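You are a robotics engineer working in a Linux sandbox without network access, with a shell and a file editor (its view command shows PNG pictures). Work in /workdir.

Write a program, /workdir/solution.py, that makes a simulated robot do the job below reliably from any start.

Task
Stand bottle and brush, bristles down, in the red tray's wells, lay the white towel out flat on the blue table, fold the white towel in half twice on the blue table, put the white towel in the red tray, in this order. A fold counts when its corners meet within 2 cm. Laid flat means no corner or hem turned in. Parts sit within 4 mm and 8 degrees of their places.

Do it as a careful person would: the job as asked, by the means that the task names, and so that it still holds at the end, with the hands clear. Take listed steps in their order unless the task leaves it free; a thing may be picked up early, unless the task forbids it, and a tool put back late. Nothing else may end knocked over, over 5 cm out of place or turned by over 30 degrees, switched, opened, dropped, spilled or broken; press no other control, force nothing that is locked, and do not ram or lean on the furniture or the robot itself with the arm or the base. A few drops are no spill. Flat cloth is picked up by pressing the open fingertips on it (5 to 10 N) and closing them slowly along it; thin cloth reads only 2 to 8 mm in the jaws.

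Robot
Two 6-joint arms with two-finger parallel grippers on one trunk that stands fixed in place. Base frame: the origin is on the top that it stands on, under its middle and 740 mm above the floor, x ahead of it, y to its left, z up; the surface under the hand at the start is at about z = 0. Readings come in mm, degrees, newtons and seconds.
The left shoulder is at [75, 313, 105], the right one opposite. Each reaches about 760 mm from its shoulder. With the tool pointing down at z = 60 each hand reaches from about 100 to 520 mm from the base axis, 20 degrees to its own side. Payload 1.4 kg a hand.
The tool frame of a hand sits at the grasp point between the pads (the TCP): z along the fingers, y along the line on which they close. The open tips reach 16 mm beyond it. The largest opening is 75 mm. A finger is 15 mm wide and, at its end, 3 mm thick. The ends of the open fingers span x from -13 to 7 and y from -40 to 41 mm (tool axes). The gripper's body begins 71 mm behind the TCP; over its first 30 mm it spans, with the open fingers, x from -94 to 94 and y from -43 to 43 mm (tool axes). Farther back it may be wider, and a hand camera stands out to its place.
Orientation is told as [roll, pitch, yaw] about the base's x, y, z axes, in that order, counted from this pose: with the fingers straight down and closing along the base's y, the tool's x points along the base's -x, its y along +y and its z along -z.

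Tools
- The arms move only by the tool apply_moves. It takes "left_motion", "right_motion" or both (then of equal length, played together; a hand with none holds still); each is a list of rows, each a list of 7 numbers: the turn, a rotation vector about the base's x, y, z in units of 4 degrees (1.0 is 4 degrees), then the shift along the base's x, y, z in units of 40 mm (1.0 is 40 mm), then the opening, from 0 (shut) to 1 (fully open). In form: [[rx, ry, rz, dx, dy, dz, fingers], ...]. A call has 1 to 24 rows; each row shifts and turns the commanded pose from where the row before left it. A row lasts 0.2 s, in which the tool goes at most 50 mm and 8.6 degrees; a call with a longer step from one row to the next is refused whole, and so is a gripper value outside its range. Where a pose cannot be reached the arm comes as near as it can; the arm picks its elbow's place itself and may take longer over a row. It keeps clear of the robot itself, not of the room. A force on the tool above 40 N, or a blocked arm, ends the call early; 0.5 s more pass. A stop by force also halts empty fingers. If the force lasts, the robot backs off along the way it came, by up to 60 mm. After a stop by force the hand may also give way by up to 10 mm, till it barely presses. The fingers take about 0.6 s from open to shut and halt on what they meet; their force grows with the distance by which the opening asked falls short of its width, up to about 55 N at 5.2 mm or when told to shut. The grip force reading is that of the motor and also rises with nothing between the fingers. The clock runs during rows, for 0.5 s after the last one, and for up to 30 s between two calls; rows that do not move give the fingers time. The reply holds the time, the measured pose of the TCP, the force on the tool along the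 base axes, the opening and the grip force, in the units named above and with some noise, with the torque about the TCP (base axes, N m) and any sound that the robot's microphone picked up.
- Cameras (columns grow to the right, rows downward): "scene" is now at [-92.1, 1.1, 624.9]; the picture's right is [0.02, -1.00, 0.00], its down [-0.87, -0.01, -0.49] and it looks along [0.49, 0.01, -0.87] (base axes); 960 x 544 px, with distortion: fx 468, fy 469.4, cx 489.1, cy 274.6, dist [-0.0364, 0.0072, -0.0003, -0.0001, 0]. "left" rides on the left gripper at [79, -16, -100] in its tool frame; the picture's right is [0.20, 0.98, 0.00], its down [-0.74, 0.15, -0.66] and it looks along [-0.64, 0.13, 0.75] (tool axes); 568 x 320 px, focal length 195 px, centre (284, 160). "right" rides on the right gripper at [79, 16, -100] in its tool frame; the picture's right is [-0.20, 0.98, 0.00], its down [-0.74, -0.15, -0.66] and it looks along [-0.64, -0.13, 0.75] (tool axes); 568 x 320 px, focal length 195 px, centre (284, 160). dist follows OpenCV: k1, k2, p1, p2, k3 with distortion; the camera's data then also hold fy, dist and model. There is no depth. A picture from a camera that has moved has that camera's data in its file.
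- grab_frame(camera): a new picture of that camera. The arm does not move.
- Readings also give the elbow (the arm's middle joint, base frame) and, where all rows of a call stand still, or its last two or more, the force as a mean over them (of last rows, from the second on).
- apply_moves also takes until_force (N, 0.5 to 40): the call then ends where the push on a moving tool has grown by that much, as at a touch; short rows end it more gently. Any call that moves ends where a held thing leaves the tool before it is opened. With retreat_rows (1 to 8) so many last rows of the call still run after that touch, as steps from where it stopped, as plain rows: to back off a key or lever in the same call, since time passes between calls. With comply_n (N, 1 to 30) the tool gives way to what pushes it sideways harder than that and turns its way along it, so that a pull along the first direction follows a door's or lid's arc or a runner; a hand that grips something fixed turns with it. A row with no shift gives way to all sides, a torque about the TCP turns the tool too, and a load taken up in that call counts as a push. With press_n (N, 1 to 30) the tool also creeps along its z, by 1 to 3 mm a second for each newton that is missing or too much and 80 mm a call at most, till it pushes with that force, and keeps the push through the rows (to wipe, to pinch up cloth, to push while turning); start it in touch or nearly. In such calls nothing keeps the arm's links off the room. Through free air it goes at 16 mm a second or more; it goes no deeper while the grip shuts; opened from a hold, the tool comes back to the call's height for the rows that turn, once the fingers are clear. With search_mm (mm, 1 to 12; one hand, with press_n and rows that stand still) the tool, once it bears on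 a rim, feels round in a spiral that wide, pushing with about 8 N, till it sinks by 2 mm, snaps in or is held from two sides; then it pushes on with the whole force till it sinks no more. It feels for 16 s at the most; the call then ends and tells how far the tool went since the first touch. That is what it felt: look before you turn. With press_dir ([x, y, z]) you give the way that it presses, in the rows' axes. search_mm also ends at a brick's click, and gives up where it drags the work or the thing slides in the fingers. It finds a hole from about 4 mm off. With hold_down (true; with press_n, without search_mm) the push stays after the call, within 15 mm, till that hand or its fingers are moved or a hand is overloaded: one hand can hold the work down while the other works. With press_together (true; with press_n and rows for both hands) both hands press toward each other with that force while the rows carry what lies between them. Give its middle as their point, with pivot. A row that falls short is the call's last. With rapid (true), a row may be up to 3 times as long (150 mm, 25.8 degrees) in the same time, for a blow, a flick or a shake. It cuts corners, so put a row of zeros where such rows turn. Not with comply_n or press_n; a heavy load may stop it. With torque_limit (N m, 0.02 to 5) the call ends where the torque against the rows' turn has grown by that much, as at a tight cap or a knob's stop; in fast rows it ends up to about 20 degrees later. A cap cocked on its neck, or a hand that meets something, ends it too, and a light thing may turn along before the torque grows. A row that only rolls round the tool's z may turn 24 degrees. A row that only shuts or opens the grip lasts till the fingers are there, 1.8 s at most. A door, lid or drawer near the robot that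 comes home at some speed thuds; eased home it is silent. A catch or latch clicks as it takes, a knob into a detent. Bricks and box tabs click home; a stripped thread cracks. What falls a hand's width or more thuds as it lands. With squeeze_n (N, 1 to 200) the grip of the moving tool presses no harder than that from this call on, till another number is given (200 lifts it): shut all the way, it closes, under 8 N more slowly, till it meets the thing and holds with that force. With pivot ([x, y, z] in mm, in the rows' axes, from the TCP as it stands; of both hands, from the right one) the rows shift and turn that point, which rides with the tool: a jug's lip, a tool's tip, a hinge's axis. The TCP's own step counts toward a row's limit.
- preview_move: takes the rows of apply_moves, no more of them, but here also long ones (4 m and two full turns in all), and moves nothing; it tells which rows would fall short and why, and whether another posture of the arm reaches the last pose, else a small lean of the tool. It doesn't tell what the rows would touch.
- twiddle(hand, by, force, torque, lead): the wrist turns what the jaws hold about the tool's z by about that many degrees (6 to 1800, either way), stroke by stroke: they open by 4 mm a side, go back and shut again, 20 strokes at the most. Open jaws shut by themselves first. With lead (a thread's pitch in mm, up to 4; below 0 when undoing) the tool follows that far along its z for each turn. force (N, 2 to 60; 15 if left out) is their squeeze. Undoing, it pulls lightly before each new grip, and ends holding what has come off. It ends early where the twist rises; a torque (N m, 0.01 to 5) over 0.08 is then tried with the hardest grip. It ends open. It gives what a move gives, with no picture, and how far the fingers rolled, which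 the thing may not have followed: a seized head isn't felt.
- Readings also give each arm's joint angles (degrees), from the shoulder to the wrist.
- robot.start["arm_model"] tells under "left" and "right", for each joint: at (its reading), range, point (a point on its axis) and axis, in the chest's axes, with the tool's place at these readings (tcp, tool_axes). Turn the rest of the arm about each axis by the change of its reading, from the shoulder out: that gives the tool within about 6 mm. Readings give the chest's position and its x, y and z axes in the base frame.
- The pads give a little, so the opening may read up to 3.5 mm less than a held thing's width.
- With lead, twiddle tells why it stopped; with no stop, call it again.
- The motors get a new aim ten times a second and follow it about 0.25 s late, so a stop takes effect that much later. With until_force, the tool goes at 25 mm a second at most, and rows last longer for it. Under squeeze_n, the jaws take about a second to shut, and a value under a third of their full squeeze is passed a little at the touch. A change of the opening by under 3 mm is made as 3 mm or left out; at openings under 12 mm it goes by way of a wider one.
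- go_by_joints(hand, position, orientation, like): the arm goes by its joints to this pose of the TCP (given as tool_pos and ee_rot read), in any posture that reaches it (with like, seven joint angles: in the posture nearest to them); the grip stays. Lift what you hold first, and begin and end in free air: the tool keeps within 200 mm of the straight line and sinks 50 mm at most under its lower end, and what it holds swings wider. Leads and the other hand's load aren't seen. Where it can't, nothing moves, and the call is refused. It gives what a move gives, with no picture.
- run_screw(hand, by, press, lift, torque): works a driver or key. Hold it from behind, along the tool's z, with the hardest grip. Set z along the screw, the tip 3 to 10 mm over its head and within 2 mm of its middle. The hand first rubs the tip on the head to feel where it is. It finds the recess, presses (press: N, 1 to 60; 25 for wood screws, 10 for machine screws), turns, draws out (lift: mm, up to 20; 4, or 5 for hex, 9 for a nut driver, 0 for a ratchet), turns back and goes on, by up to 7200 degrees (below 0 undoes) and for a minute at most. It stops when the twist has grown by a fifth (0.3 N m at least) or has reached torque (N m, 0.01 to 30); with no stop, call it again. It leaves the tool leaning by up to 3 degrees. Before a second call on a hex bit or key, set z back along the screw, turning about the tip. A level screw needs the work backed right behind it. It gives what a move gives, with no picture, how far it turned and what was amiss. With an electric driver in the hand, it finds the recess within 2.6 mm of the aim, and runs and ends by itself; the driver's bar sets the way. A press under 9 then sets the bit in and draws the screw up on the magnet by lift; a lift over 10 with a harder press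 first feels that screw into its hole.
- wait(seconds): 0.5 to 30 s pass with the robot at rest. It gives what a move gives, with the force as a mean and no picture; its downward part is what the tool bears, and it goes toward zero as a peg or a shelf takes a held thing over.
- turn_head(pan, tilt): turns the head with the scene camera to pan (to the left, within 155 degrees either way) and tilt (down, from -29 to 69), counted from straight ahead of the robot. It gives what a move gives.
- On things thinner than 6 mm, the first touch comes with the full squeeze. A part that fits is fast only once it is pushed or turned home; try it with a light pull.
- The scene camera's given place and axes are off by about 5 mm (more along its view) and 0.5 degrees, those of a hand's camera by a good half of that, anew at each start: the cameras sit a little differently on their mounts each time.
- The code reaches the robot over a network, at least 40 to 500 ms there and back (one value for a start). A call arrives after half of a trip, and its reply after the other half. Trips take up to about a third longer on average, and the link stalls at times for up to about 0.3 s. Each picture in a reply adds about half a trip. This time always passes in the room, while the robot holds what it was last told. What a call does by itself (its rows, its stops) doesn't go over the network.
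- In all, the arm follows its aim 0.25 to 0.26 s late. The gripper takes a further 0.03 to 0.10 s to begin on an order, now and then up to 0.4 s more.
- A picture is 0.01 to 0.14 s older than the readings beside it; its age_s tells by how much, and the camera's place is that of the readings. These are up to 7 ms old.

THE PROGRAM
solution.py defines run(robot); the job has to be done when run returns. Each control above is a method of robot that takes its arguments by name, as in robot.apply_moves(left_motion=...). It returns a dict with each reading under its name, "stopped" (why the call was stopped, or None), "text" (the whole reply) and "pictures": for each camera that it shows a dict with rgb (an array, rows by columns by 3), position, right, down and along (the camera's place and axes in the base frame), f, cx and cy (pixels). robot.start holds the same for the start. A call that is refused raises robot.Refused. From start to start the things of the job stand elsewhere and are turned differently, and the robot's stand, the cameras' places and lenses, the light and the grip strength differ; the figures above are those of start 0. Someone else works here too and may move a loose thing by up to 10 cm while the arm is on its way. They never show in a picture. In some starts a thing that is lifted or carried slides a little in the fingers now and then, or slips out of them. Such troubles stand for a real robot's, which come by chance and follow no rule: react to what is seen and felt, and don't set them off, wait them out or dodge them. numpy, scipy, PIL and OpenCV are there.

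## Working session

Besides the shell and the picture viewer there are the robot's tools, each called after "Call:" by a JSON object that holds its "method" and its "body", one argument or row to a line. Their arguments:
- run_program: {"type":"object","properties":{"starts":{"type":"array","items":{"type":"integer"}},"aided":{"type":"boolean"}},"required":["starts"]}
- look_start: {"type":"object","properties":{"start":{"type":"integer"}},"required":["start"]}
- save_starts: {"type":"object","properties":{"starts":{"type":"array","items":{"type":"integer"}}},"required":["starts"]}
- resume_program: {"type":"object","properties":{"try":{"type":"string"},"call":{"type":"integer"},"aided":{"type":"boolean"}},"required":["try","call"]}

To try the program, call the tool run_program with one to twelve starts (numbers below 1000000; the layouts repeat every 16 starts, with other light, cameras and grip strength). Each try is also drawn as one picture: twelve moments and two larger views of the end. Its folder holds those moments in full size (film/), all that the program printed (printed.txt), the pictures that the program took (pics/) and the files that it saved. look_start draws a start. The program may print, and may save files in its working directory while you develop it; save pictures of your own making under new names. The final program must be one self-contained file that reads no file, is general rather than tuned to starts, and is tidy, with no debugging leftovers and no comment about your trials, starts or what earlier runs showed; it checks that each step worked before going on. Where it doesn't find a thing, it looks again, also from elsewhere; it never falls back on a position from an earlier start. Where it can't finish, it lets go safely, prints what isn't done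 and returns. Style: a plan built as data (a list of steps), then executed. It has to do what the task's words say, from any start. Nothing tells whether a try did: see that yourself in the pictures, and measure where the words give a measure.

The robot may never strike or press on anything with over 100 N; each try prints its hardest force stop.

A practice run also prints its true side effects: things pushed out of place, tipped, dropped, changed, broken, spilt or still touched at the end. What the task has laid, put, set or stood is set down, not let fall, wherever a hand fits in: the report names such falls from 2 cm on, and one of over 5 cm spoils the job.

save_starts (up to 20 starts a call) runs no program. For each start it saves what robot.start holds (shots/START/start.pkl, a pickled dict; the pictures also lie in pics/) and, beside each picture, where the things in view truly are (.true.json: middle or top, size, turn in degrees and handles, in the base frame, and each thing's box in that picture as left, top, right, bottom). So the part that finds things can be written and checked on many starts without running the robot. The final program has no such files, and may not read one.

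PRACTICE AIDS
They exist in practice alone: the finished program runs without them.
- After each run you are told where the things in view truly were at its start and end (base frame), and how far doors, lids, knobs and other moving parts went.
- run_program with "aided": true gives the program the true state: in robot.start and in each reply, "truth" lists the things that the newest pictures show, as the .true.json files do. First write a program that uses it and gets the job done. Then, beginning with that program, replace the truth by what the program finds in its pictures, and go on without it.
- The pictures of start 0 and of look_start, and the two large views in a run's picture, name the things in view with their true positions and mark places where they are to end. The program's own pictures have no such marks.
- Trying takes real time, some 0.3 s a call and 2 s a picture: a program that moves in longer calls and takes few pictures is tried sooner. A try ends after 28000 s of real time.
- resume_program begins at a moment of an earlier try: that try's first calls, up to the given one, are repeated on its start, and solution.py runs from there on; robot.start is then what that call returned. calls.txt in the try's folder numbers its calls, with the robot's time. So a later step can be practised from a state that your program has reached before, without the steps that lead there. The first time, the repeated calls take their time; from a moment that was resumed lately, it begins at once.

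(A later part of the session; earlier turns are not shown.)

Call:
{"method": "run_program", "body": {
  "starts": [140,141,142,143,144,145,146,147,148,149,150,151],
  "aided": true
}}

```text
start 140: the program ran to its end; ended at 439 s after 256 calls; force stops 0; side effects: none; picture: runs/071_start140/film.png
truly, at the start (base frame, mm): green spotter bottle middle [416.0, 241.0, 62.0], turned -156.0 degrees; tamping brush middle [432.0, 111.0, 53.0], turned -105.0 degrees; white towel middle [322.0, -236.0, 9.0], its own corners [[321.0, -329.0, 9.0], [544.0, -138.0, 18.0], [227.0, -83.0, 3.0], [146.0, -362.0, 3.0]], 67% lying open; blue table top [265.0, 10.0, 0.0], turned -90.0 degrees; red tray top [265.0, 168.0, 4.0], turned 90.0 degrees; red tray middle [265.0, 200.0, 18.0], turned 90.0 degrees; red carpet disc middle [291.0, -570.0, 24.0], turned 90.0 degrees; blue carpet disc middle [237.0, -570.0, 24.0], turned 90.0 degrees; disc stand middle [210.0, -570.0, 9.0], turned 90.0 degrees; green carpet disc middle [183.0, -570.0, 24.0], turned 90.0 degrees; collecting vial middle [300.0, -665.0, 28.0], turned 90.0 degrees; yellow carpet disc middle [129.0, -570.0, 24.0], turned 90.0 degrees; collecting vial middle [248.0, -665.0, 28.0], turned 90.0 degrees; collecting vial middle [196.0, -665.0, 28.0], turned 90.0 degrees
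truly, at the end (base frame, mm): green spotter bottle middle [220.0, 331.0, 66.0], turned 167.0 degrees; tamping brush middle [311.0, 331.0, 57.0], turned -89.0 degrees; white towel middle [263.0, 170.0, 16.0], its own corners [[334.0, 69.0, 13.0], [339.0, 74.0, 7.0], [342.0, 83.0, 28.0], [337.0, 71.0, 18.0]], 27% lying open; blue table top [265.0, 10.0, 0.0], turned -90.0 degrees; red tray top [265.0, 168.0, 4.0], turned 90.0 degrees; white extractor lid middle [65.0, -745.0, 21.0], turned 90.0 degrees; leaflet middle [-109.0, -870.0, 133.0], turned 90.0 degrees; collecting vial middle [144.0, -665.0, 28.0], turned 90.0 degrees; collecting vial middle [196.0, -665.0, 28.0], turned 90.0 degrees; residue extractor middle [222.0, -860.0, 46.0], turned 90.0 degrees; yellow carpet disc middle [129.0, -570.0, 24.0], turned 90.0 degrees; collecting vial middle [248.0, -665.0, 28.0], turned 90.0 degrees; green carpet disc middle [183.0, -570.0, 24.0], turned 90.0 degrees; disc stand middle [210.0, -570.0, 9.0], turned 90.0 degrees; blue carpet disc middle [237.0, -570.0, 24.0], turned 90.0 degrees; collecting vial middle [300.0, -665.0, 28.0], turned 90.0 degrees

start 141: the program ran to its end; ended at 362 s after 243 calls; force stops 0; side effects: none; picture: runs/071_start141/film.png
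truly, at the start (base frame, mm): green spotter bottle middle [494.0, 352.0, 62.0], turned -1.0 degrees; tamping brush middle [427.0, 180.0, 53.0], turned 75.0 degrees; white towel middle [329.0, -194.0, 9.0], its own corners [[340.0, -286.0, 9.0], [536.0, -66.0, 18.0], [214.0, -54.0, 3.0], [171.0, -341.0, 3.0]], 67% lying open; blue table top [265.0, 10.0, 0.0], turned -90.0 degrees; red tray top [265.0, 168.0, 4.0], turned 90.0 degrees; red tray middle [265.0, 200.0, 18.0], turned 90.0 degrees; red carpet disc middle [291.0, -570.0, 24.0], turned 90.0 degrees; blue carpet disc middle [237.0, -570.0, 24.0], turned 90.0 degrees; disc stand middle [210.0, -570.0, 9.0], turned 90.0 degrees; clear press plate middle [255.0, 830.0, 20.0], turned 90.0 degrees; green carpet disc middle [183.0, -570.0, 24.0], turned 90.0 degrees; clear press plate middle [165.0, 830.0, 20.0], turned 90.0 degrees; plate board middle [165.0, 830.0, 9.0], turned 90.0 degrees; collecting vial middle [300.0, -665.0, 28.0], turned 90.0 degrees; yellow carpet disc middle [129.0, -570.0, 24.0], turned 90.0 degrees; collecting vial middle [248.0, -665.0, 28.0], turned 90.0 degrees
truly, at the end (base frame, mm): green spotter bottle middle [220.0, 333.0, 66.0], turned 38.0 degrees; tamping brush middle [311.0, 332.0, 57.0], turned 90.0 degrees; white towel middle [265.0, 182.0, 16.0], its own corners [[348.0, 90.0, 12.0], [350.0, 98.0, 7.0], [343.0, 91.0, 24.0], [349.0, 92.0, 17.0]], 27% lying open; blue table top [265.0, 10.0, 0.0], turned -90.0 degrees; red tray top [265.0, 169.0, 4.0], turned 90.0 degrees; white extractor lid middle [65.0, -745.0, 21.0], turned 90.0 degrees; leaflet middle [-109.0, -870.0, 133.0], turned 90.0 degrees; collecting vial middle [144.0, -665.0, 28.0], turned 90.0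 degrees; collecting vial middle [196.0, -665.0, 28.0], turned 90.0 degrees; residue extractor middle [222.0, -860.0, 46.0], turned 90.0 degrees; yellow carpet disc middle [129.0, -570.0, 24.0], turned 90.0 degrees; collecting vial middle [248.0, -665.0, 28.0], turned 90.0 degrees; green carpet disc middle [183.0, -570.0, 24.0], turned 90.0 degrees; disc stand middle [210.0, -570.0, 9.0], turned 90.0 degrees; blue carpet disc middle [237.0, -570.0, 24.0], turned 90.0 degrees; collecting vial middle [300.0, -665.0, 28.0], turned 90.0 degrees

start 142: the program ran to its end; ended at 428 s after 283 calls; force stops 0; side effects: none; picture: runs/071_start142/film.png
truly, at the start (base frame, mm): green spotter bottle middle [414.0, 442.0, 62.0], turned -119.0 degrees; tamping brush middle [508.0, 315.0, 53.0], turned 20.0 degrees; white towel middle [238.0, -129.0, 9.0], its own corners [[279.0, -212.0, 9.0], [391.0, 60.0, 18.0], [83.0, -36.0, 3.0], [138.0, -321.0, 3.0]], 67% lying open; blue table top [265.0, 60.0, 0.0], turned -90.0 degrees; red tray top [265.0, 218.0, 4.0], turned 90.0 degrees; red tray middle [265.0, 250.0, 18.0], turned 90.0 degrees; blue carpet disc middle [237.0, -520.0, 24.0], turned 90.0 degrees; disc stand middle [210.0, -520.0, 9.0], turned 90.0 degrees; green carpet disc middle [183.0, -520.0, 24.0], turned 90.0 degrees; collecting vial middle [300.0, -615.0, 28.0], turned 90.0 degrees; yellow carpet disc middle [129.0, -520.0, 24.0], turned 90.0 degrees; collecting vial middle [248.0, -615.0, 28.0], turned 90.0 degrees; clear press plate middle [165.0, 880.0, 20.0], turned 90.0 degrees; clear press plate middle [255.0, 880.0, 20.0], turned 90.0 degrees; plate board middle [165.0, 880.0, 9.0], turned 90.0 degrees; collecting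 vial middle [196.0, -615.0, 28.0], turned 90.0 degrees
truly, at the end (base frame, mm): green spotter bottle middle [221.0, 382.0, 66.0], turned -78.0 degrees; tamping brush middle [311.0, 382.0, 57.0], turned 90.0 degrees; white towel middle [262.0, 226.0, 17.0], its own corners [[337.0, 120.0, 12.0], [338.0, 129.0, 7.0], [338.0, 135.0, 26.0], [341.0, 133.0, 18.0]], 27% lying open; blue table top [265.0, 60.0, 0.0], turned -90.0 degrees; red tray top [265.0, 218.0, 4.0], turned 90.0 degrees; leaflet middle [-109.0, -820.0, 133.0], turned 90.0 degrees; white extractor lid middle [65.0, -695.0, 21.0], turned 90.0 degrees; collecting vial middle [144.0, -615.0, 28.0], turned 90.0 degrees; residue extractor middle [222.0, -810.0, 46.0], turned 90.0 degrees; collecting vial middle [196.0, -615.0, 28.0], turned 90.0 degrees; yellow carpet disc middle [129.0, -520.0, 24.0], turned 90.0 degrees; collecting vial middle [248.0, -615.0, 28.0], turned 90.0 degrees; green carpet disc middle [183.0, -520.0, 24.0], turned 90.0 degrees; collecting vial middle [300.0, -615.0, 28.0], turned 90.0 degrees; disc stand middle [210.0, -520.0, 9.0], turned 90.0 degrees; blue carpet disc middle [237.0, -520.0, 24.0], turned 90.0 degrees

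start 143: the program ran to its end; ended at 452 s after 283 calls; force stops 0; side effects: none; picture: runs/071_start143/film.png
truly, at the start (base frame, mm): green spotter bottle middle [537.0, 229.0, 62.0], turned -44.0 degrees; tamping brush middle [499.0, 307.0, 53.0], turned 177.0 degrees; white towel middle [246.0, -147.0, 9.0], its own corners [[295.0, -226.0, 9.0], [380.0, 56.0, 18.0], [83.0, -69.0, 3.0], [165.0, -348.0, 3.0]], 67% lying open; blue table top [265.0, 110.0, 0.0], turned -90.0 degrees; red tray top [265.0, 268.0, 4.0], turned 90.0 degrees; red tray middle [265.0, 300.0, 18.0], turned 90.0 degrees; red carpet disc middle [291.0, -470.0, 24.0], turned 90.0 degrees; disc stand middle [210.0, -470.0, 9.0], turned 90.0 degrees; green carpet disc middle [183.0, -470.0, 24.0], turned 90.0 degrees; collecting vial middle [300.0, -565.0, 28.0], turned 90.0 degrees; collecting vial middle [248.0, -565.0, 28.0], turned 90.0 degrees; yellow carpet disc middle [129.0, -470.0, 24.0], turned 90.0 degrees; collecting vial middle [196.0, -565.0, 28.0], turned 90.0 degrees; collecting vial middle [144.0, -565.0, 28.0], turned 90.0 degrees
truly, at the end (base frame, mm): green spotter bottle middle [221.0, 432.0, 66.0], turned -53.0 degrees; tamping brush middle [310.0, 431.0, 57.0], turned -89.0 degrees; white towel middle [265.0, 274.0, 17.0], its own corners [[331.0, 167.0, 14.0], [341.0, 172.0, 7.0], [339.0, 180.0, 24.0], [337.0, 181.0, 18.0]], 26% lying open; blue table top [265.0, 110.0, 0.0], turned -90.0 degrees; red tray top [265.0, 268.0, 4.0], turned 90.0 degrees; leaflet middle [-109.0, -770.0, 133.0], turned 90.0 degrees; white extractor lid middle [65.0, -645.0, 21.0], turned 90.0 degrees; residue extractor middle [222.0, -760.0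, 46.0], turned 90.0 degrees; collecting vial middle [144.0, -565.0, 28.0], turned 90.0 degrees; collecting vial middle [196.0, -565.0, 28.0], turned 90.0 degrees; collecting vial middle [248.0, -565.0, 28.0], turned 90.0 degrees; yellow carpet disc middle [129.0, -470.0, 24.0], turned 90.0 degrees; clear press plate middle [75.0, 930.0, 20.0], turned 90.0 degrees; green carpet disc middle [183.0, -470.0, 24.0], turned 90.0 degrees; collecting vial middle [300.0, -565.0, 28.0], turned 90.0 degrees; plate board middle [165.0, 930.0, 9.0], turned 90.0 degrees
lay the towel out flat: the towel is not in the fingers

start 144: the program ran to its end; ended at 452 s after 253 calls; force stops 0; side effects: none; picture: runs/071_start144/film.png
truly, at the start (base frame, mm): green spotter bottle middle [471.0, 396.0, 62.0], turned 180.0 degrees; tamping brush middle [511.0, 201.0, 53.0], turned -144.0 degrees; white towel middle [343.0, -215.0, 9.0], its own corners [[350.0, -307.0, 9.0], [555.0, -96.0, 18.0], [234.0, -71.0, 3.0], [179.0, -355.0, 3.0]], 67% lying open; blue table top [265.0, 10.0, 0.0], turned -90.0 degrees; red tray top [265.0, 168.0, 4.0], turned 90.0 degrees; red tray middle [265.0, 200.0, 18.0], turned 90.0 degrees; red carpet disc middle [291.0, -570.0, 24.0], turned 90.0 degrees; blue carpet disc middle [237.0, -570.0, 24.0], turned 90.0 degrees; clear press plate middle [255.0, 830.0, 20.0], turned 90.0 degrees; disc stand middle [210.0, -570.0, 9.0], turned 90.0 degrees; clear press plate middle [165.0, 830.0, 20.0], turned 90.0 degrees; green carpet disc middle [183.0, -570.0, 24.0], turned 90.0 degrees; plate board middle [165.0, 830.0, 9.0], turned 90.0 degrees; collecting vial middle [300.0, -665.0, 28.0], turned 90.0 degrees;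 yellow carpet disc middle [129.0, -570.0, 24.0], turned 90.0 degrees; collecting vial middle [248.0, -665.0, 28.0], turned 90.0 degrees
truly, at the end (base frame, mm): green spotter bottle middle [221.0, 332.0, 66.0], turned -149.0 degrees; tamping brush middle [311.0, 331.0, 57.0], turned -89.0 degrees; white towel middle [258.0, 178.0, 16.0], its own corners [[336.0, 83.0, 13.0], [338.0, 91.0, 7.0], [341.0, 89.0, 24.0], [341.0, 88.0, 17.0]], 27% lying open; blue table top [265.0, 10.0, 0.0], turned -90.0 degrees; red tray top [265.0, 168.0, 4.0], turned 90.0 degrees; white extractor lid middle [65.0, -745.0, 21.0], turned 90.0 degrees; leaflet middle [-109.0, -870.0, 133.0], turned 90.0 degrees; collecting vial middle [144.0, -665.0, 28.0], turned 90.0 degrees; collecting vial middle [196.0, -665.0, 28.0], turned 90.0 degrees; residue extractor middle [222.0, -860.0, 46.0], turned 90.0 degrees; yellow carpet disc middle [129.0, -570.0, 24.0], turned 90.0 degrees; collecting vial middle [248.0, -665.0, 28.0], turned 90.0 degrees; green carpet disc middle [183.0, -570.0, 24.0], turned 90.0 degrees; disc stand middle [210.0, -570.0, 9.0], turned 90.0 degrees; blue carpet disc middle [237.0, -570.0, 24.0], turned 90.0 degrees; collecting vial middle [300.0, -665.0, 28.0], turned 90.0 degrees

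start 145: the program ran to its end; ended at 517 s after 297 calls; force stops 0; side effects: none; picture: runs/071_start145/film.png
truly, at the start (base frame, mm): green spotter bottle middle [452.0, 267.0, 62.0], turned 42.0 degrees; tamping brush middle [479.0, 104.0, 53.0], turned 165.0 degrees; white towel middle [327.0, -183.0, 9.0], its own corners [[318.0, -276.0, 9.0], [557.0, -104.0, 18.0], [245.0, -23.0, 3.0], [141.0, -293.0, 3.0]], 67% lying open; blue table top [265.0, 10.0, 0.0], turned -90.0 degrees; red tray top [265.0, 168.0, 4.0], turned 90.0 degrees; red tray middle [265.0, 200.0, 18.0], turned 90.0 degrees; red carpet disc middle [291.0, -570.0, 24.0], turned 90.0 degrees; blue carpet disc middle [237.0, -570.0, 24.0], turned 90.0 degrees; disc stand middle [210.0, -570.0, 9.0], turned 90.0 degrees; green carpet disc middle [183.0, -570.0, 24.0], turned 90.0 degrees; clear press plate middle [255.0, 830.0, 20.0], turned 90.0 degrees; clear press plate middle [165.0, 830.0, 20.0], turned 90.0 degrees; plate board middle [165.0, 830.0, 9.0], turned 90.0 degrees; collecting vial middle [300.0, -665.0, 28.0], turned 90.0 degrees; yellow carpet disc middle [129.0, -570.0, 24.0], turned 90.0 degrees; clear press plate middle [75.0, 830.0, 20.0], turned 90.0 degrees
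truly, at the end (base frame, mm): green spotter bottle middle [220.0, 331.0, 66.0], turned -1.0 degrees; tamping brush middle [311.0, 332.0, 57.0], turned -90.0 degrees; white towel middle [256.0, 179.0, 17.0], its own corners [[316.0, 71.0, 13.0], [319.0, 58.0, 7.0], [323.0, 85.0, 27.0], [304.0, 73.0, 19.0]], 27% lying open; blue table top [265.0, 10.0, 0.0], turned -90.0 degrees; red tray top [265.0, 168.0, 4.0], turned 90.0 degrees; white extractor lid middle [65.0, -745.0, 21.0], turned 90.0 degrees; leaflet middle [-109.0, -870.0, 133.0], turned 90.0 degrees; collecting vial middle [144.0, -665.0, 28.0], turned 90.0 degrees; collecting vial middle [196.0, -665.0, 28.0], turned 90.0 degrees; clear press plate middle [75.0, 830.0, 20.0], turned 90.0 degrees; residue extractor middle [222.0, -860.0, 46.0], turned 90.0 degrees; yellow carpet disc middle [129.0, -570.0, 24.0], turned 90.0 degrees; collecting vial middle [248.0, -665.0, 28.0], turned 90.0 degrees; green carpet disc middle [183.0, -570.0, 24.0], turned 90.0 degrees; plate board middle [165.0, 830.0, 9.0], turned 90.0 degrees; disc stand middle [210.0, -570.0, 9.0], turned 90.0 degrees

start 146: the program ran to its end; ended at 685 s after 343 calls; force stops 0; side effects: none; picture: runs/071_start146/film.png
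truly, at the start (base frame, mm): green spotter bottle middle [456.0, 115.0, 62.0], turned 118.0 degrees; tamping brush middle [476.0, 297.0, 53.0], turned 25.0 degrees; white towel middle [354.0, -200.0, 9.0], its own corners [[397.0, -282.0, 9.0], [503.0, -8.0, 18.0], [198.0, -110.0, 3.0], [258.0, -394.0, 3.0]], 67% lying open; blue table top [265.0, 10.0, 0.0], turned -90.0 degrees; red tray top [265.0, 168.0, 4.0], turned 90.0 degrees; red tray middle [265.0, 200.0, 18.0], turned 90.0 degrees; red carpet disc middle [291.0, -570.0, 24.0], turned 90.0 degrees; blue carpet disc middle [237.0, -570.0, 24.0], turned 90.0 degrees; disc stand middle [210.0, -570.0, 9.0], turned 90.0 degrees; green carpet disc middle [183.0, -570.0, 24.0], turned 90.0 degrees; collecting vial middle [300.0, -665.0, 28.0], turned 90.0 degrees; yellow carpet disc middle [129.0, -570.0, 24.0], turned 90.0 degrees; collecting vial middle [248.0, -665.0, 28.0], turned 90.0 degrees; collecting vial middle [196.0, -665.0, 28.0], turned 90.0 degrees
truly, at the end (base frame, mm): green spotter bottle middle [221.0, 331.0, 66.0], turned 98.0 degrees; tamping brush middle [311.0, 331.0, 57.0], turned 90.0 degrees; white towel middle [269.0, 174.0, 16.0], its own corners [[344.0, 72.0, 13.0], [345.0, 81.0, 7.0], [340.0, 78.0, 24.0], [336.0, 68.0, 18.0]], 27% lying open; blue table top [265.0, 10.0, 0.0], turned -90.0 degrees; red tray top [265.0, 168.0, 4.0], turned 90.0 degrees; white extractor lid middle [65.0, -745.0, 21.0], turned 90.0 degrees; collecting vial middle [144.0, -665.0, 28.0], turned 90.0 degrees; leaflet middle [-109.0, -870.0, 133.0], turned 90.0 degrees; collecting vial middle [196.0, -665.0, 28.0], turned 90.0 degrees; clear press plate middle [75.0, 830.0, 20.0], turned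 90.0 degrees; yellow carpet disc middle [129.0, -570.0, 24.0], turned 90.0 degrees; residue extractor middle [222.0, -860.0, 46.0], turned 90.0 degrees; collecting vial middle [248.0, -665.0, 28.0], turned 90.0 degrees; green carpet disc middle [183.0, -570.0, 24.0], turned 90.0 degrees; plate board middle [165.0, 830.0, 9.0], turned 90.0 degrees; disc stand middle [210.0, -570.0, 9.0], turned 90.0 degrees
fold the towel in half: a hand was stopped while it carried the towel
fold the towel in half: an arm was stopped on its way

start 147: the program ran to its end; ended at 428 s after 257 calls; force stops 1, the hardest at 40 N; side effects: none; picture: runs/071_start147/film.png
truly, at the start (base frame, mm): green spotter bottle middle [426.0, 75.0, 62.0], turned -162.0 degrees; tamping brush middle [414.0, 279.0, 53.0], turned -138.0 degrees; white towel middle [285.0, -236.0, 9.0], its own corners [[341.0, -310.0, 9.0], [401.0, -22.0, 18.0], [116.0, -173.0, 3.0], [222.0, -443.0, 3.0]], 67% lying open; blue table top [265.0, 10.0, 0.0], turned -90.0 degrees; red tray top [265.0, 168.0, 4.0], turned 90.0 degrees; red tray middle [265.0, 200.0, 18.0], turned 90.0 degrees; red carpet disc middle [291.0, -570.0, 24.0], turned 90.0 degrees; blue carpet disc middle [237.0, -570.0, 24.0], turned 90.0 degrees; disc stand middle [210.0, -570.0, 9.0], turned 90.0 degrees; green carpet disc middle [183.0, -570.0, 24.0], turned 90.0 degrees; collecting vial middle [300.0, -665.0, 28.0], turned 90.0 degrees; yellow carpet disc middle [129.0, -570.0, 24.0], turned 90.0 degrees; collecting vial middle [248.0, -665.0, 28.0], turned 90.0 degrees; collecting vial middle [196.0, -665.0, 28.0], turned 90.0 degrees
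truly, at the end (base frame, mm): green spotter bottle middle [219.0, 331.0, 66.0], turned -173.0 degrees; tamping brush middle [310.0, 332.0, 57.0], turned -90.0 degrees; white towel middle [253.0, 189.0, 17.0], its own corners [[337.0, 105.0, 12.0], [337.0, 110.0, 7.0], [346.0, 108.0, 24.0], [339.0, 100.0, 17.0]], 27% lying open; blue table top [265.0, 10.0, 0.0], turned -90.0 degrees; red tray top [265.0, 168.0, 4.0], turned 90.0 degrees; white extractor lid middle [65.0, -745.0, 21.0], turned 90.0 degrees; collecting vial middle [144.0, -665.0, 28.0], turned 90.0 degrees; leaflet middle [-109.0, -870.0, 133.0], turned 90.0 degrees; collecting vial middle [196.0, -665.0, 28.0], turned 90.0 degrees; yellow carpet disc middle [129.0, -570.0, 24.0], turned 90.0 degrees; residue extractor middle [222.0, -860.0, 46.0], turned 90.0 degrees; collecting vial middle [248.0, -665.0, 28.0], turned 90.0 degrees; green carpet disc middle [183.0, -570.0, 24.0], turned 90.0 degrees; plate board middle [165.0, 830.0, 9.0], turned 90.0 degrees; disc stand middle [210.0, -570.0, 9.0], turned 90.0 degrees; blue carpet disc middle [237.0, -570.0, 24.0], turned 90.0 degrees

start 148: the program ran to its end; ended at 632 s after 377 calls; force stops 0; side effects: none; picture: runs/071_start148/film.png
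truly, at the start (base frame, mm): green spotter bottle middle [413.0, 335.0, 62.0], turned -110.0 degrees; tamping brush middle [459.0, 2.0, 53.0], turned 8.0 degrees; white towel middle [270.0, -149.0, 9.0], its own corners [[302.0, -236.0, 9.0], [442.0, 22.0, 19.0], [127.0, -39.0, 3.0], [149.0, -328.0, 3.0]], 67% lying open; blue table top [265.0, 10.0, 0.0], turned -90.0 degrees; red tray top [265.0, 168.0, 4.0], turned 90.0 degrees; red tray middle [265.0, 200.0, 18.0], turned 90.0 degrees; red carpet disc middle [291.0, -570.0, 24.0], turned 90.0 degrees; blue carpet disc middle [237.0, -570.0, 24.0], turned 90.0 degrees; disc stand middle [210.0, -570.0, 9.0], turned 90.0 degrees; green carpet disc middle [183.0, -570.0, 24.0], turned 90.0 degrees; clear press plate middle [255.0, 830.0, 20.0], turned 90.0 degrees; clear press plate middle [165.0, 830.0, 20.0], turned 90.0 degrees; plate board middle [165.0, 830.0, 9.0], turned 90.0 degrees; collecting vial middle [300.0, -665.0, 28.0], turned 90.0 degrees; yellow carpet disc middle [129.0, -570.0, 24.0], turned 90.0 degrees; collecting vial middle [248.0, -665.0, 28.0], turned 90.0 degrees
truly, at the end (base frame, mm): green spotter bottle middle [219.0, 331.0, 66.0], turned -70.0 degrees; tamping brush middle [311.0, 330.0, 57.0], turned 90.0 degrees; white towel middle [255.0, 173.0, 16.0], its own corners [[326.0, 69.0, 15.0], [329.0, 70.0, 10.0], [328.0, 78.0, 24.0], [317.0, 70.0, 19.0]], 26% lying open; blue table top [265.0, 10.0, 0.0], turned -90.0 degrees; red tray top [265.0, 168.0, 4.0], turned 90.0 degrees; white extractor lid middle [65.0, -745.0, 21.0], turned 90.0 degrees; leaflet middle [-109.0, -870.0, 133.0], turned 90.0 degrees; collecting vial middle [144.0, -665.0, 28.0], turned 90.0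 degrees; collecting vial middle [196.0, -665.0, 28.0], turned 90.0 degrees; clear press plate middle [75.0, 830.0, 20.0], turned 90.0 degrees; yellow carpet disc middle [129.0, -570.0, 24.0], turned 90.0 degrees; residue extractor middle [222.0, -860.0, 46.0], turned 90.0 degrees; collecting vial middle [248.0, -665.0, 28.0], turned 90.0 degrees; plate board middle [165.0, 830.0, 9.0], turned 90.0 degrees; green carpet disc middle [183.0, -570.0, 24.0], turned 90.0 degrees; disc stand middle [210.0, -570.0, 9.0], turned 90.0 degrees

start 149: the program ran to its end; ended at 506 s after 279 calls; force stops 0; side effects: none; picture: runs/071_start149/film.png
truly, at the start (base frame, mm): green spotter bottle middle [493.0, -15.0, 62.0], turned -85.0 degrees; tamping brush middle [527.0, 221.0, 53.0], turned -32.0 degrees; white towel middle [319.0, -284.0, 9.0], its own corners [[321.0, -377.0, 9.0], [538.0, -178.0, 18.0], [219.0, -135.0, 3.0], [147.0, -416.0, 3.0]], 67% lying open; blue table top [265.0, -40.0, 0.0], turned -90.0 degrees; red tray top [265.0, 118.0, 4.0], turned 90.0 degrees; red tray middle [265.0, 150.0, 18.0], turned 90.0 degrees; red carpet disc middle [291.0, -620.0, 24.0], turned 90.0 degrees; blue carpet disc middle [237.0, -620.0, 24.0], turned 90.0 degrees; disc stand middle [210.0, -620.0, 9.0], turned 90.0 degrees; green carpet disc middle [183.0, -620.0, 24.0], turned 90.0 degrees; yellow carpet disc middle [129.0, -620.0, 24.0], turned 90.0 degrees; collecting vial middle [300.0, -715.0, 28.0], turned 90.0 degrees
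truly, at the end (base frame, mm): green spotter bottle middle [220.0, 282.0, 66.0], turned -110.0 degrees; tamping brush middle [310.0, 281.0, 57.0], turned -90.0 degrees; white towel middle [262.0, 117.0, 17.0], its own corners [[333.0, 12.0, 13.0], [330.0, 13.0, 7.0], [331.0, 23.0, 28.0], [324.0, 14.0, 19.0]], 27% lying open; blue table top [265.0, -40.0, 0.0], turned -90.0 degrees; red tray top [265.0, 118.0, 4.0], turned 90.0 degrees; white extractor lid middle [65.0, -795.0, 21.0], turned 90.0 degrees; collecting vial middle [144.0, -715.0, 28.0], turned 90.0 degrees; leaflet middle [-109.0, -920.0, 133.0], turned 90.0 degrees; collecting vial middle [196.0, -715.0, 28.0], turned 90.0 degrees; yellow carpet disc middle [129.0, -620.0, 24.0], turned 90.0 degrees; plate board middle [165.0, 780.0, 9.0], turned 90.0 degrees; green carpet disc middle [183.0, -620.0, 24.0], turned 90.0 degrees; collecting vial middle [248.0, -715.0, 28.0], turned 90.0 degrees; residue extractor middle [222.0, -910.0, 46.0], turned 90.0 degrees; disc stand middle [210.0, -620.0, 9.0], turned 90.0 degrees; clear press plate middle [255.0, 780.0, 20.0], turned 90.0 degrees

start 150: the program ran to its end; ended at 384 s after 242 calls; force stops 0; side effects: none; picture: runs/071_start150/film.png
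truly, at the start (base frame, mm): green spotter bottle middle [431.0, 157.0, 62.0], turned 112.0 degrees; tamping brush middle [498.0, 232.0, 53.0], turned -131.0 degrees; white towel middle [336.0, -199.0, 9.0], its own corners [[324.0, -291.0, 9.0], [569.0, -129.0, 18.0], [260.0, -36.0, 3.0], [146.0, -302.0, 3.0]], 67% lying open; blue table top [265.0, 10.0, 0.0], turned -90.0 degrees; red tray top [265.0, 168.0, 4.0], turned 90.0 degrees; red tray middle [265.0, 200.0, 18.0], turned 90.0 degrees; red carpet disc middle [291.0, -570.0, 24.0], turned 90.0 degrees; blue carpet disc middle [237.0, -570.0, 24.0], turned 90.0 degrees; disc stand middle [210.0, -570.0, 9.0], turned 90.0 degrees; green carpet disc middle [183.0, -570.0, 24.0], turned 90.0 degrees; collecting vial middle [300.0, -665.0, 28.0], turned 90.0 degrees; yellow carpet disc middle [129.0, -570.0, 24.0], turned 90.0 degrees; collecting vial middle [248.0, -665.0, 28.0], turned 90.0 degrees; collecting vial middle [196.0, -665.0, 28.0], turned 90.0 degrees
truly, at the end (base frame, mm): green spotter bottle middle [221.0, 331.0, 66.0], turned 88.0 degrees; tamping brush middle [311.0, 330.0, 57.0], turned -90.0 degrees; white towel middle [263.0, 174.0, 16.0], its own corners [[338.0, 76.0, 13.0], [343.0, 84.0, 7.0], [340.0, 77.0, 26.0], [339.0, 77.0, 18.0]], 27% lying open; blue table top [265.0, 10.0, 0.0], turned -90.0 degrees; red tray top [265.0, 168.0, 4.0], turned 90.0 degrees; white extractor lid middle [65.0, -745.0, 21.0], turned 90.0 degrees; leaflet middle [-109.0, -870.0, 133.0], turned 90.0 degrees; collecting vial middle [144.0, -665.0, 28.0], turned 90.0 degrees; collecting vial middle [196.0, -665.0, 28.0], turned 90.0 degrees; residue extractor middle [222.0, -860.0, 46.0], turned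 90.0 degrees; yellow carpet disc middle [129.0, -570.0, 24.0], turned 90.0 degrees; collecting vial middle [248.0, -665.0, 28.0], turned 90.0 degrees; green carpet disc middle [183.0, -570.0, 24.0], turned 90.0 degrees; disc stand middle [210.0, -570.0, 9.0], turned 90.0 degrees; blue carpet disc middle [237.0, -570.0, 24.0], turned 90.0 degrees; collecting vial middle [300.0, -665.0, 28.0], turned 90.0 degrees

start 151: the program ran to its end; ended at 409 s after 235 calls; force stops 0; side effects: none; picture: runs/071_start151/film.png
truly, at the start (base frame, mm): green spotter bottle middle [450.0, 3.0, 62.0], turned 151.0 degrees; tamping brush middle [516.0, 230.0, 53.0], turned -33.0 degrees; white towel middle [265.0, -324.0, 9.0], its own corners [[280.0, -415.0, 9.0], [468.0, -189.0, 18.0], [146.0, -188.0, 3.0], [112.0, -476.0, 3.0]], 67% lying open; blue table top [265.0, -90.0, 0.0], turned -90.0 degrees; red tray top [265.0, 68.0, 4.0], turned 90.0 degrees; red tray middle [265.0, 100.0, 18.0], turned 90.0 degrees; red carpet disc middle [291.0, -670.0, 24.0], turned 90.0 degrees; blue carpet disc middle [237.0, -670.0, 24.0], turned 90.0 degrees; disc stand middle [210.0, -670.0, 9.0], turned 90.0 degrees; green carpet disc middle [183.0, -670.0, 24.0], turned 90.0 degrees
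truly, at the end (base frame, mm): green spotter bottle middle [220.0, 230.0, 66.0], turned 111.0 degrees; tamping brush middle [311.0, 230.0, 57.0], turned -90.0 degrees; white towel middle [255.0, 72.0, 17.0], its own corners [[332.0, -23.0, 12.0], [330.0, -22.0, 7.0], [332.0, -15.0, 27.0], [329.0, -29.0, 16.0]], 27% lying open; blue table top [265.0, -90.0, 0.0], turned -90.0 degrees; red tray top [265.0, 68.0, 4.0], turned 90.0 degrees; clear press plate middle [75.0, 730.0, 20.0], turned 90.0 degrees; white extractor lid middle [65.0, -845.0, 21.0], turned 90.0 degrees; collecting vial middle [144.0, -765.0, 28.0], turned 90.0 degrees; yellow carpet disc middle [129.0, -670.0, 24.0], turned 90.0 degrees; plate board middle [165.0, 730.0, 9.0], turned 90.0 degrees; collecting vial middle [196.0, -765.0, 28.0], turned 90.0 degrees; green carpet disc middle [183.0, -670.0, 24.0], turned 90.0 degrees; leaflet middle [-109.0, -970.0, 133.0], turned 90.0 degrees; clear press plate middle [255.0, 730.0, 20.0], turned 90.0 degrees; collecting vial middle [248.0, -765.0, 28.0], turned 90.0 degrees; disc stand middle [210.0, -670.0, 9.0], turned 90.0 degrees
```

```bash
cd /workdir; ls; wc -l src/*; python3 dev/sum.py 071 f2; python3 dev/sum.py 071 f1
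```

```text
dev
pics
runs
shots
solution.py
src
src_028
src_029
src_030
src_036
src_043
src_047
src_048
src_051
src_070
start0
  131 src/a_geom.py
  145 src/b_rig.py
   68 src/c_view.py
  118 src/d_shapes.py
  101 src/e_find.py
   50 src/f_cell.py
  325 src/g_parts.py
  149 src/h_towel.py
  416 src/i_cloth.py
   72 src/z_plan.py
 1575 total
140 D L(0,-14) R(-6,-3) c2 341,-18 c1 327,-439| F2 o4.9 c0(-4,-4) c2(-8,-1) c3(-4,-6) S8| ST o7.3 c0(-5,-5) c2(3,9) c3(-2,-3) S16 c1 339,74,7| 
141 D L(9,-15) R(-3,-3) c2 332,-12 c1 335,-432| F2 o4.3 c0(-1,-3) c2(-13,-6) c3(-6,-9) S14| ST o8.6 c0(-2,-8) c2(-7,-7) c3(-1,-6) S10 c1 350,98,7| 
142 D L(0,-11) R(-1,-6) c2 344,35 c1 331,-387| F2 o3.8 c0(-1,-6) c2(-2,7) c3(3,2) S13| ST o8.1 c0(-1,-9) c2(0,6) c3(3,4) S15 c1 338,129,7| 
143 D L(-1,-14) R(-10,-5) c2 344,82 c1 337,-338| F2 o3.8 c0(-9,-6) c2(-8,4) c3(-4,3) S11| ST o8.0 c0(-10,-5) c2(-2,8) c3(-4,9) S15 c1 341,172,7| lay the towel out flat: the towel is not in the fingers
144 D L(0,-13) R(-3,-4) c2 343,-14 c1 326,-434| F2 o5.9 c0(-1,-5) c2(-1,-2) c3(0,-7) S7| ST o7.7 c0(-2,-8) c2(3,-2) c3(3,-3) S8 c1 338,91,7| 
145 D L(-10,-10) R(-5,0) c2 339,-28 c1 330,-447| F2 o4.1 c0(-4,-2) c2(-5,-2) c3(-15,-11) S19| ST o9.2 c0(-3,13) c2(4,27) c3(-15,15) S27 c1 319,58,7| 
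146 D L(-1,-5) R(2,-4) c2 343,-19 c1 329,-437| F2 o4.3 c0(5,-5) c2(-4,-2) c3(-5,-11) S12| ST o8.2 c0(-1,-9) c2(-5,-3) c3(-9,-13) S16 c1 345,81,7| fold the towel in half: a hand was stopped while it carried the towel; fold the towel in half: an arm was stopped on its way
147 D L(-4,-11) R(-3,-1) c2 348,-13 c1 332,-435| F2 o4.3 c0(-1,-2) c2(-2,-7) c3(-8,-16) S18| ST o6.5 c0(0,-5) c2(9,-2) c3(2,-10) S11 c1 337,110,7| 
148 D L(-6,-10) R(-5,-1) c2 348,-19 c1 331,-438| F2 o7.3 c0(-4,-1) c2(-9,1) c3(-13,-6) S14| ST o9.1 c0(-3,-1) c2(-1,8) c3(-12,0) S14 c1 329,70,10| 
149 D L(-8,-7) R(3,0) c2 340,-68 c1 324,-486| F2 o8.0 c0(5,-1) c2(-6,6) c3(-9,-2) S14| ST o7.7 c0(3,-1) c2(1,10) c3(-6,1) S11 c1 330,13,7| 
150 D L(2,-16) R(-4,-5) c2 338,-11 c1 329,-433| F2 o4.2 c0(-2,-6) c2(-4,-4) c3(-2,-8) S8| ST o9.0 c0(-5,-8) c2(-3,-7) c3(-4,-7) S9 c1 343,84,7| 
151 D L(-2,-1) R(1,0) c2 351,-125 c1 330,-544| F2 o5.6 c0(1,0) c2(-1,7) c3(-6,-11) S19| ST o8.4 c0(2,-1) c2(2,7) c3(-1,-7) S14 c1 330,-22,7| 
140 F1 o2.4/2.4 over L-295,-1,0 R-296,-9,0 => L(0,-14,16) R(-6,-4,16) bot L-74,-3 R-70,-9 lean 13,-10| 
141 F1 o2.3/2.3 over L-294,-14,-2 R-296,-22,0 => L(10,-16,13) R(-2,-3,16) bot L-65,-9 R-71,-15 lean 15,-10| 
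142 F1 o2.6/2.3 over L-295,2,0 R-299,4,0 => L(1,-10,14) R(-1,-6,7) bot L-34,-10 R-37,-9 lean 10,-9| 
143 F1 o2.4/2.4 over L-295,9,-3 R-297,6,0 => L(0,-15,12) R(-6,-4,13) bot L-28,1 R-23,-1 lean 7,-4| 
144 F1 o2.2/2.3 over L-294,2,-3 R-294,-13,-4 => L(4,-15,13) R(-2,-4,16) bot L-74,0 R-70,-12 lean 10,-9| 
145 F1 o1.8/2.6 over L-294,3,0 R-299,5,0 => L(-10,-10,12) R(-4,-1,12) bot L-28,-13 R-32,-14 lean 13,-12| 
146 F1 o2.3/2.3 over L-297,-2,3 R-298,-1,-1 => L(-1,-6,7) R(2,-3,17) bot L-36,-2 R-27,0 lean 8,-7| 
147 F1 o2.2/2.2 over L-293,-5,0 R-293,-16,-2 => L(-2,-12,14) R(-3,-2,15) bot L-80,-1 R-73,-10 lean 10,-10| 
148 F1 o2.4/2.4 over L-295,4,-1 R-298,3,-5 => L(-6,-11,11) R(-4,0,8) bot L-38,0 R-40,-1 lean 13,-12| 
149 F1 o2.2/2.2 over L-295,-20,0 R-293,-29,-2 => L(-6,-9,13) R(3,1,15) bot L-41,-2 R-38,-8 lean 12,-15| 
150 F1 o2.2/2.5 over L-294,-6,-1 R-293,-20,0 => L(3,-15,14) R(-4,-5,13) bot L-52,-3 R-56,-16 lean 12,-9| 
151 F1 o2.5/2.2 over L-298,12,0 R-298,3,0 => L(-2,-1,13) R(1,0,6) bot L-61,-2 R-66,-6 lean 28,-24| 
```

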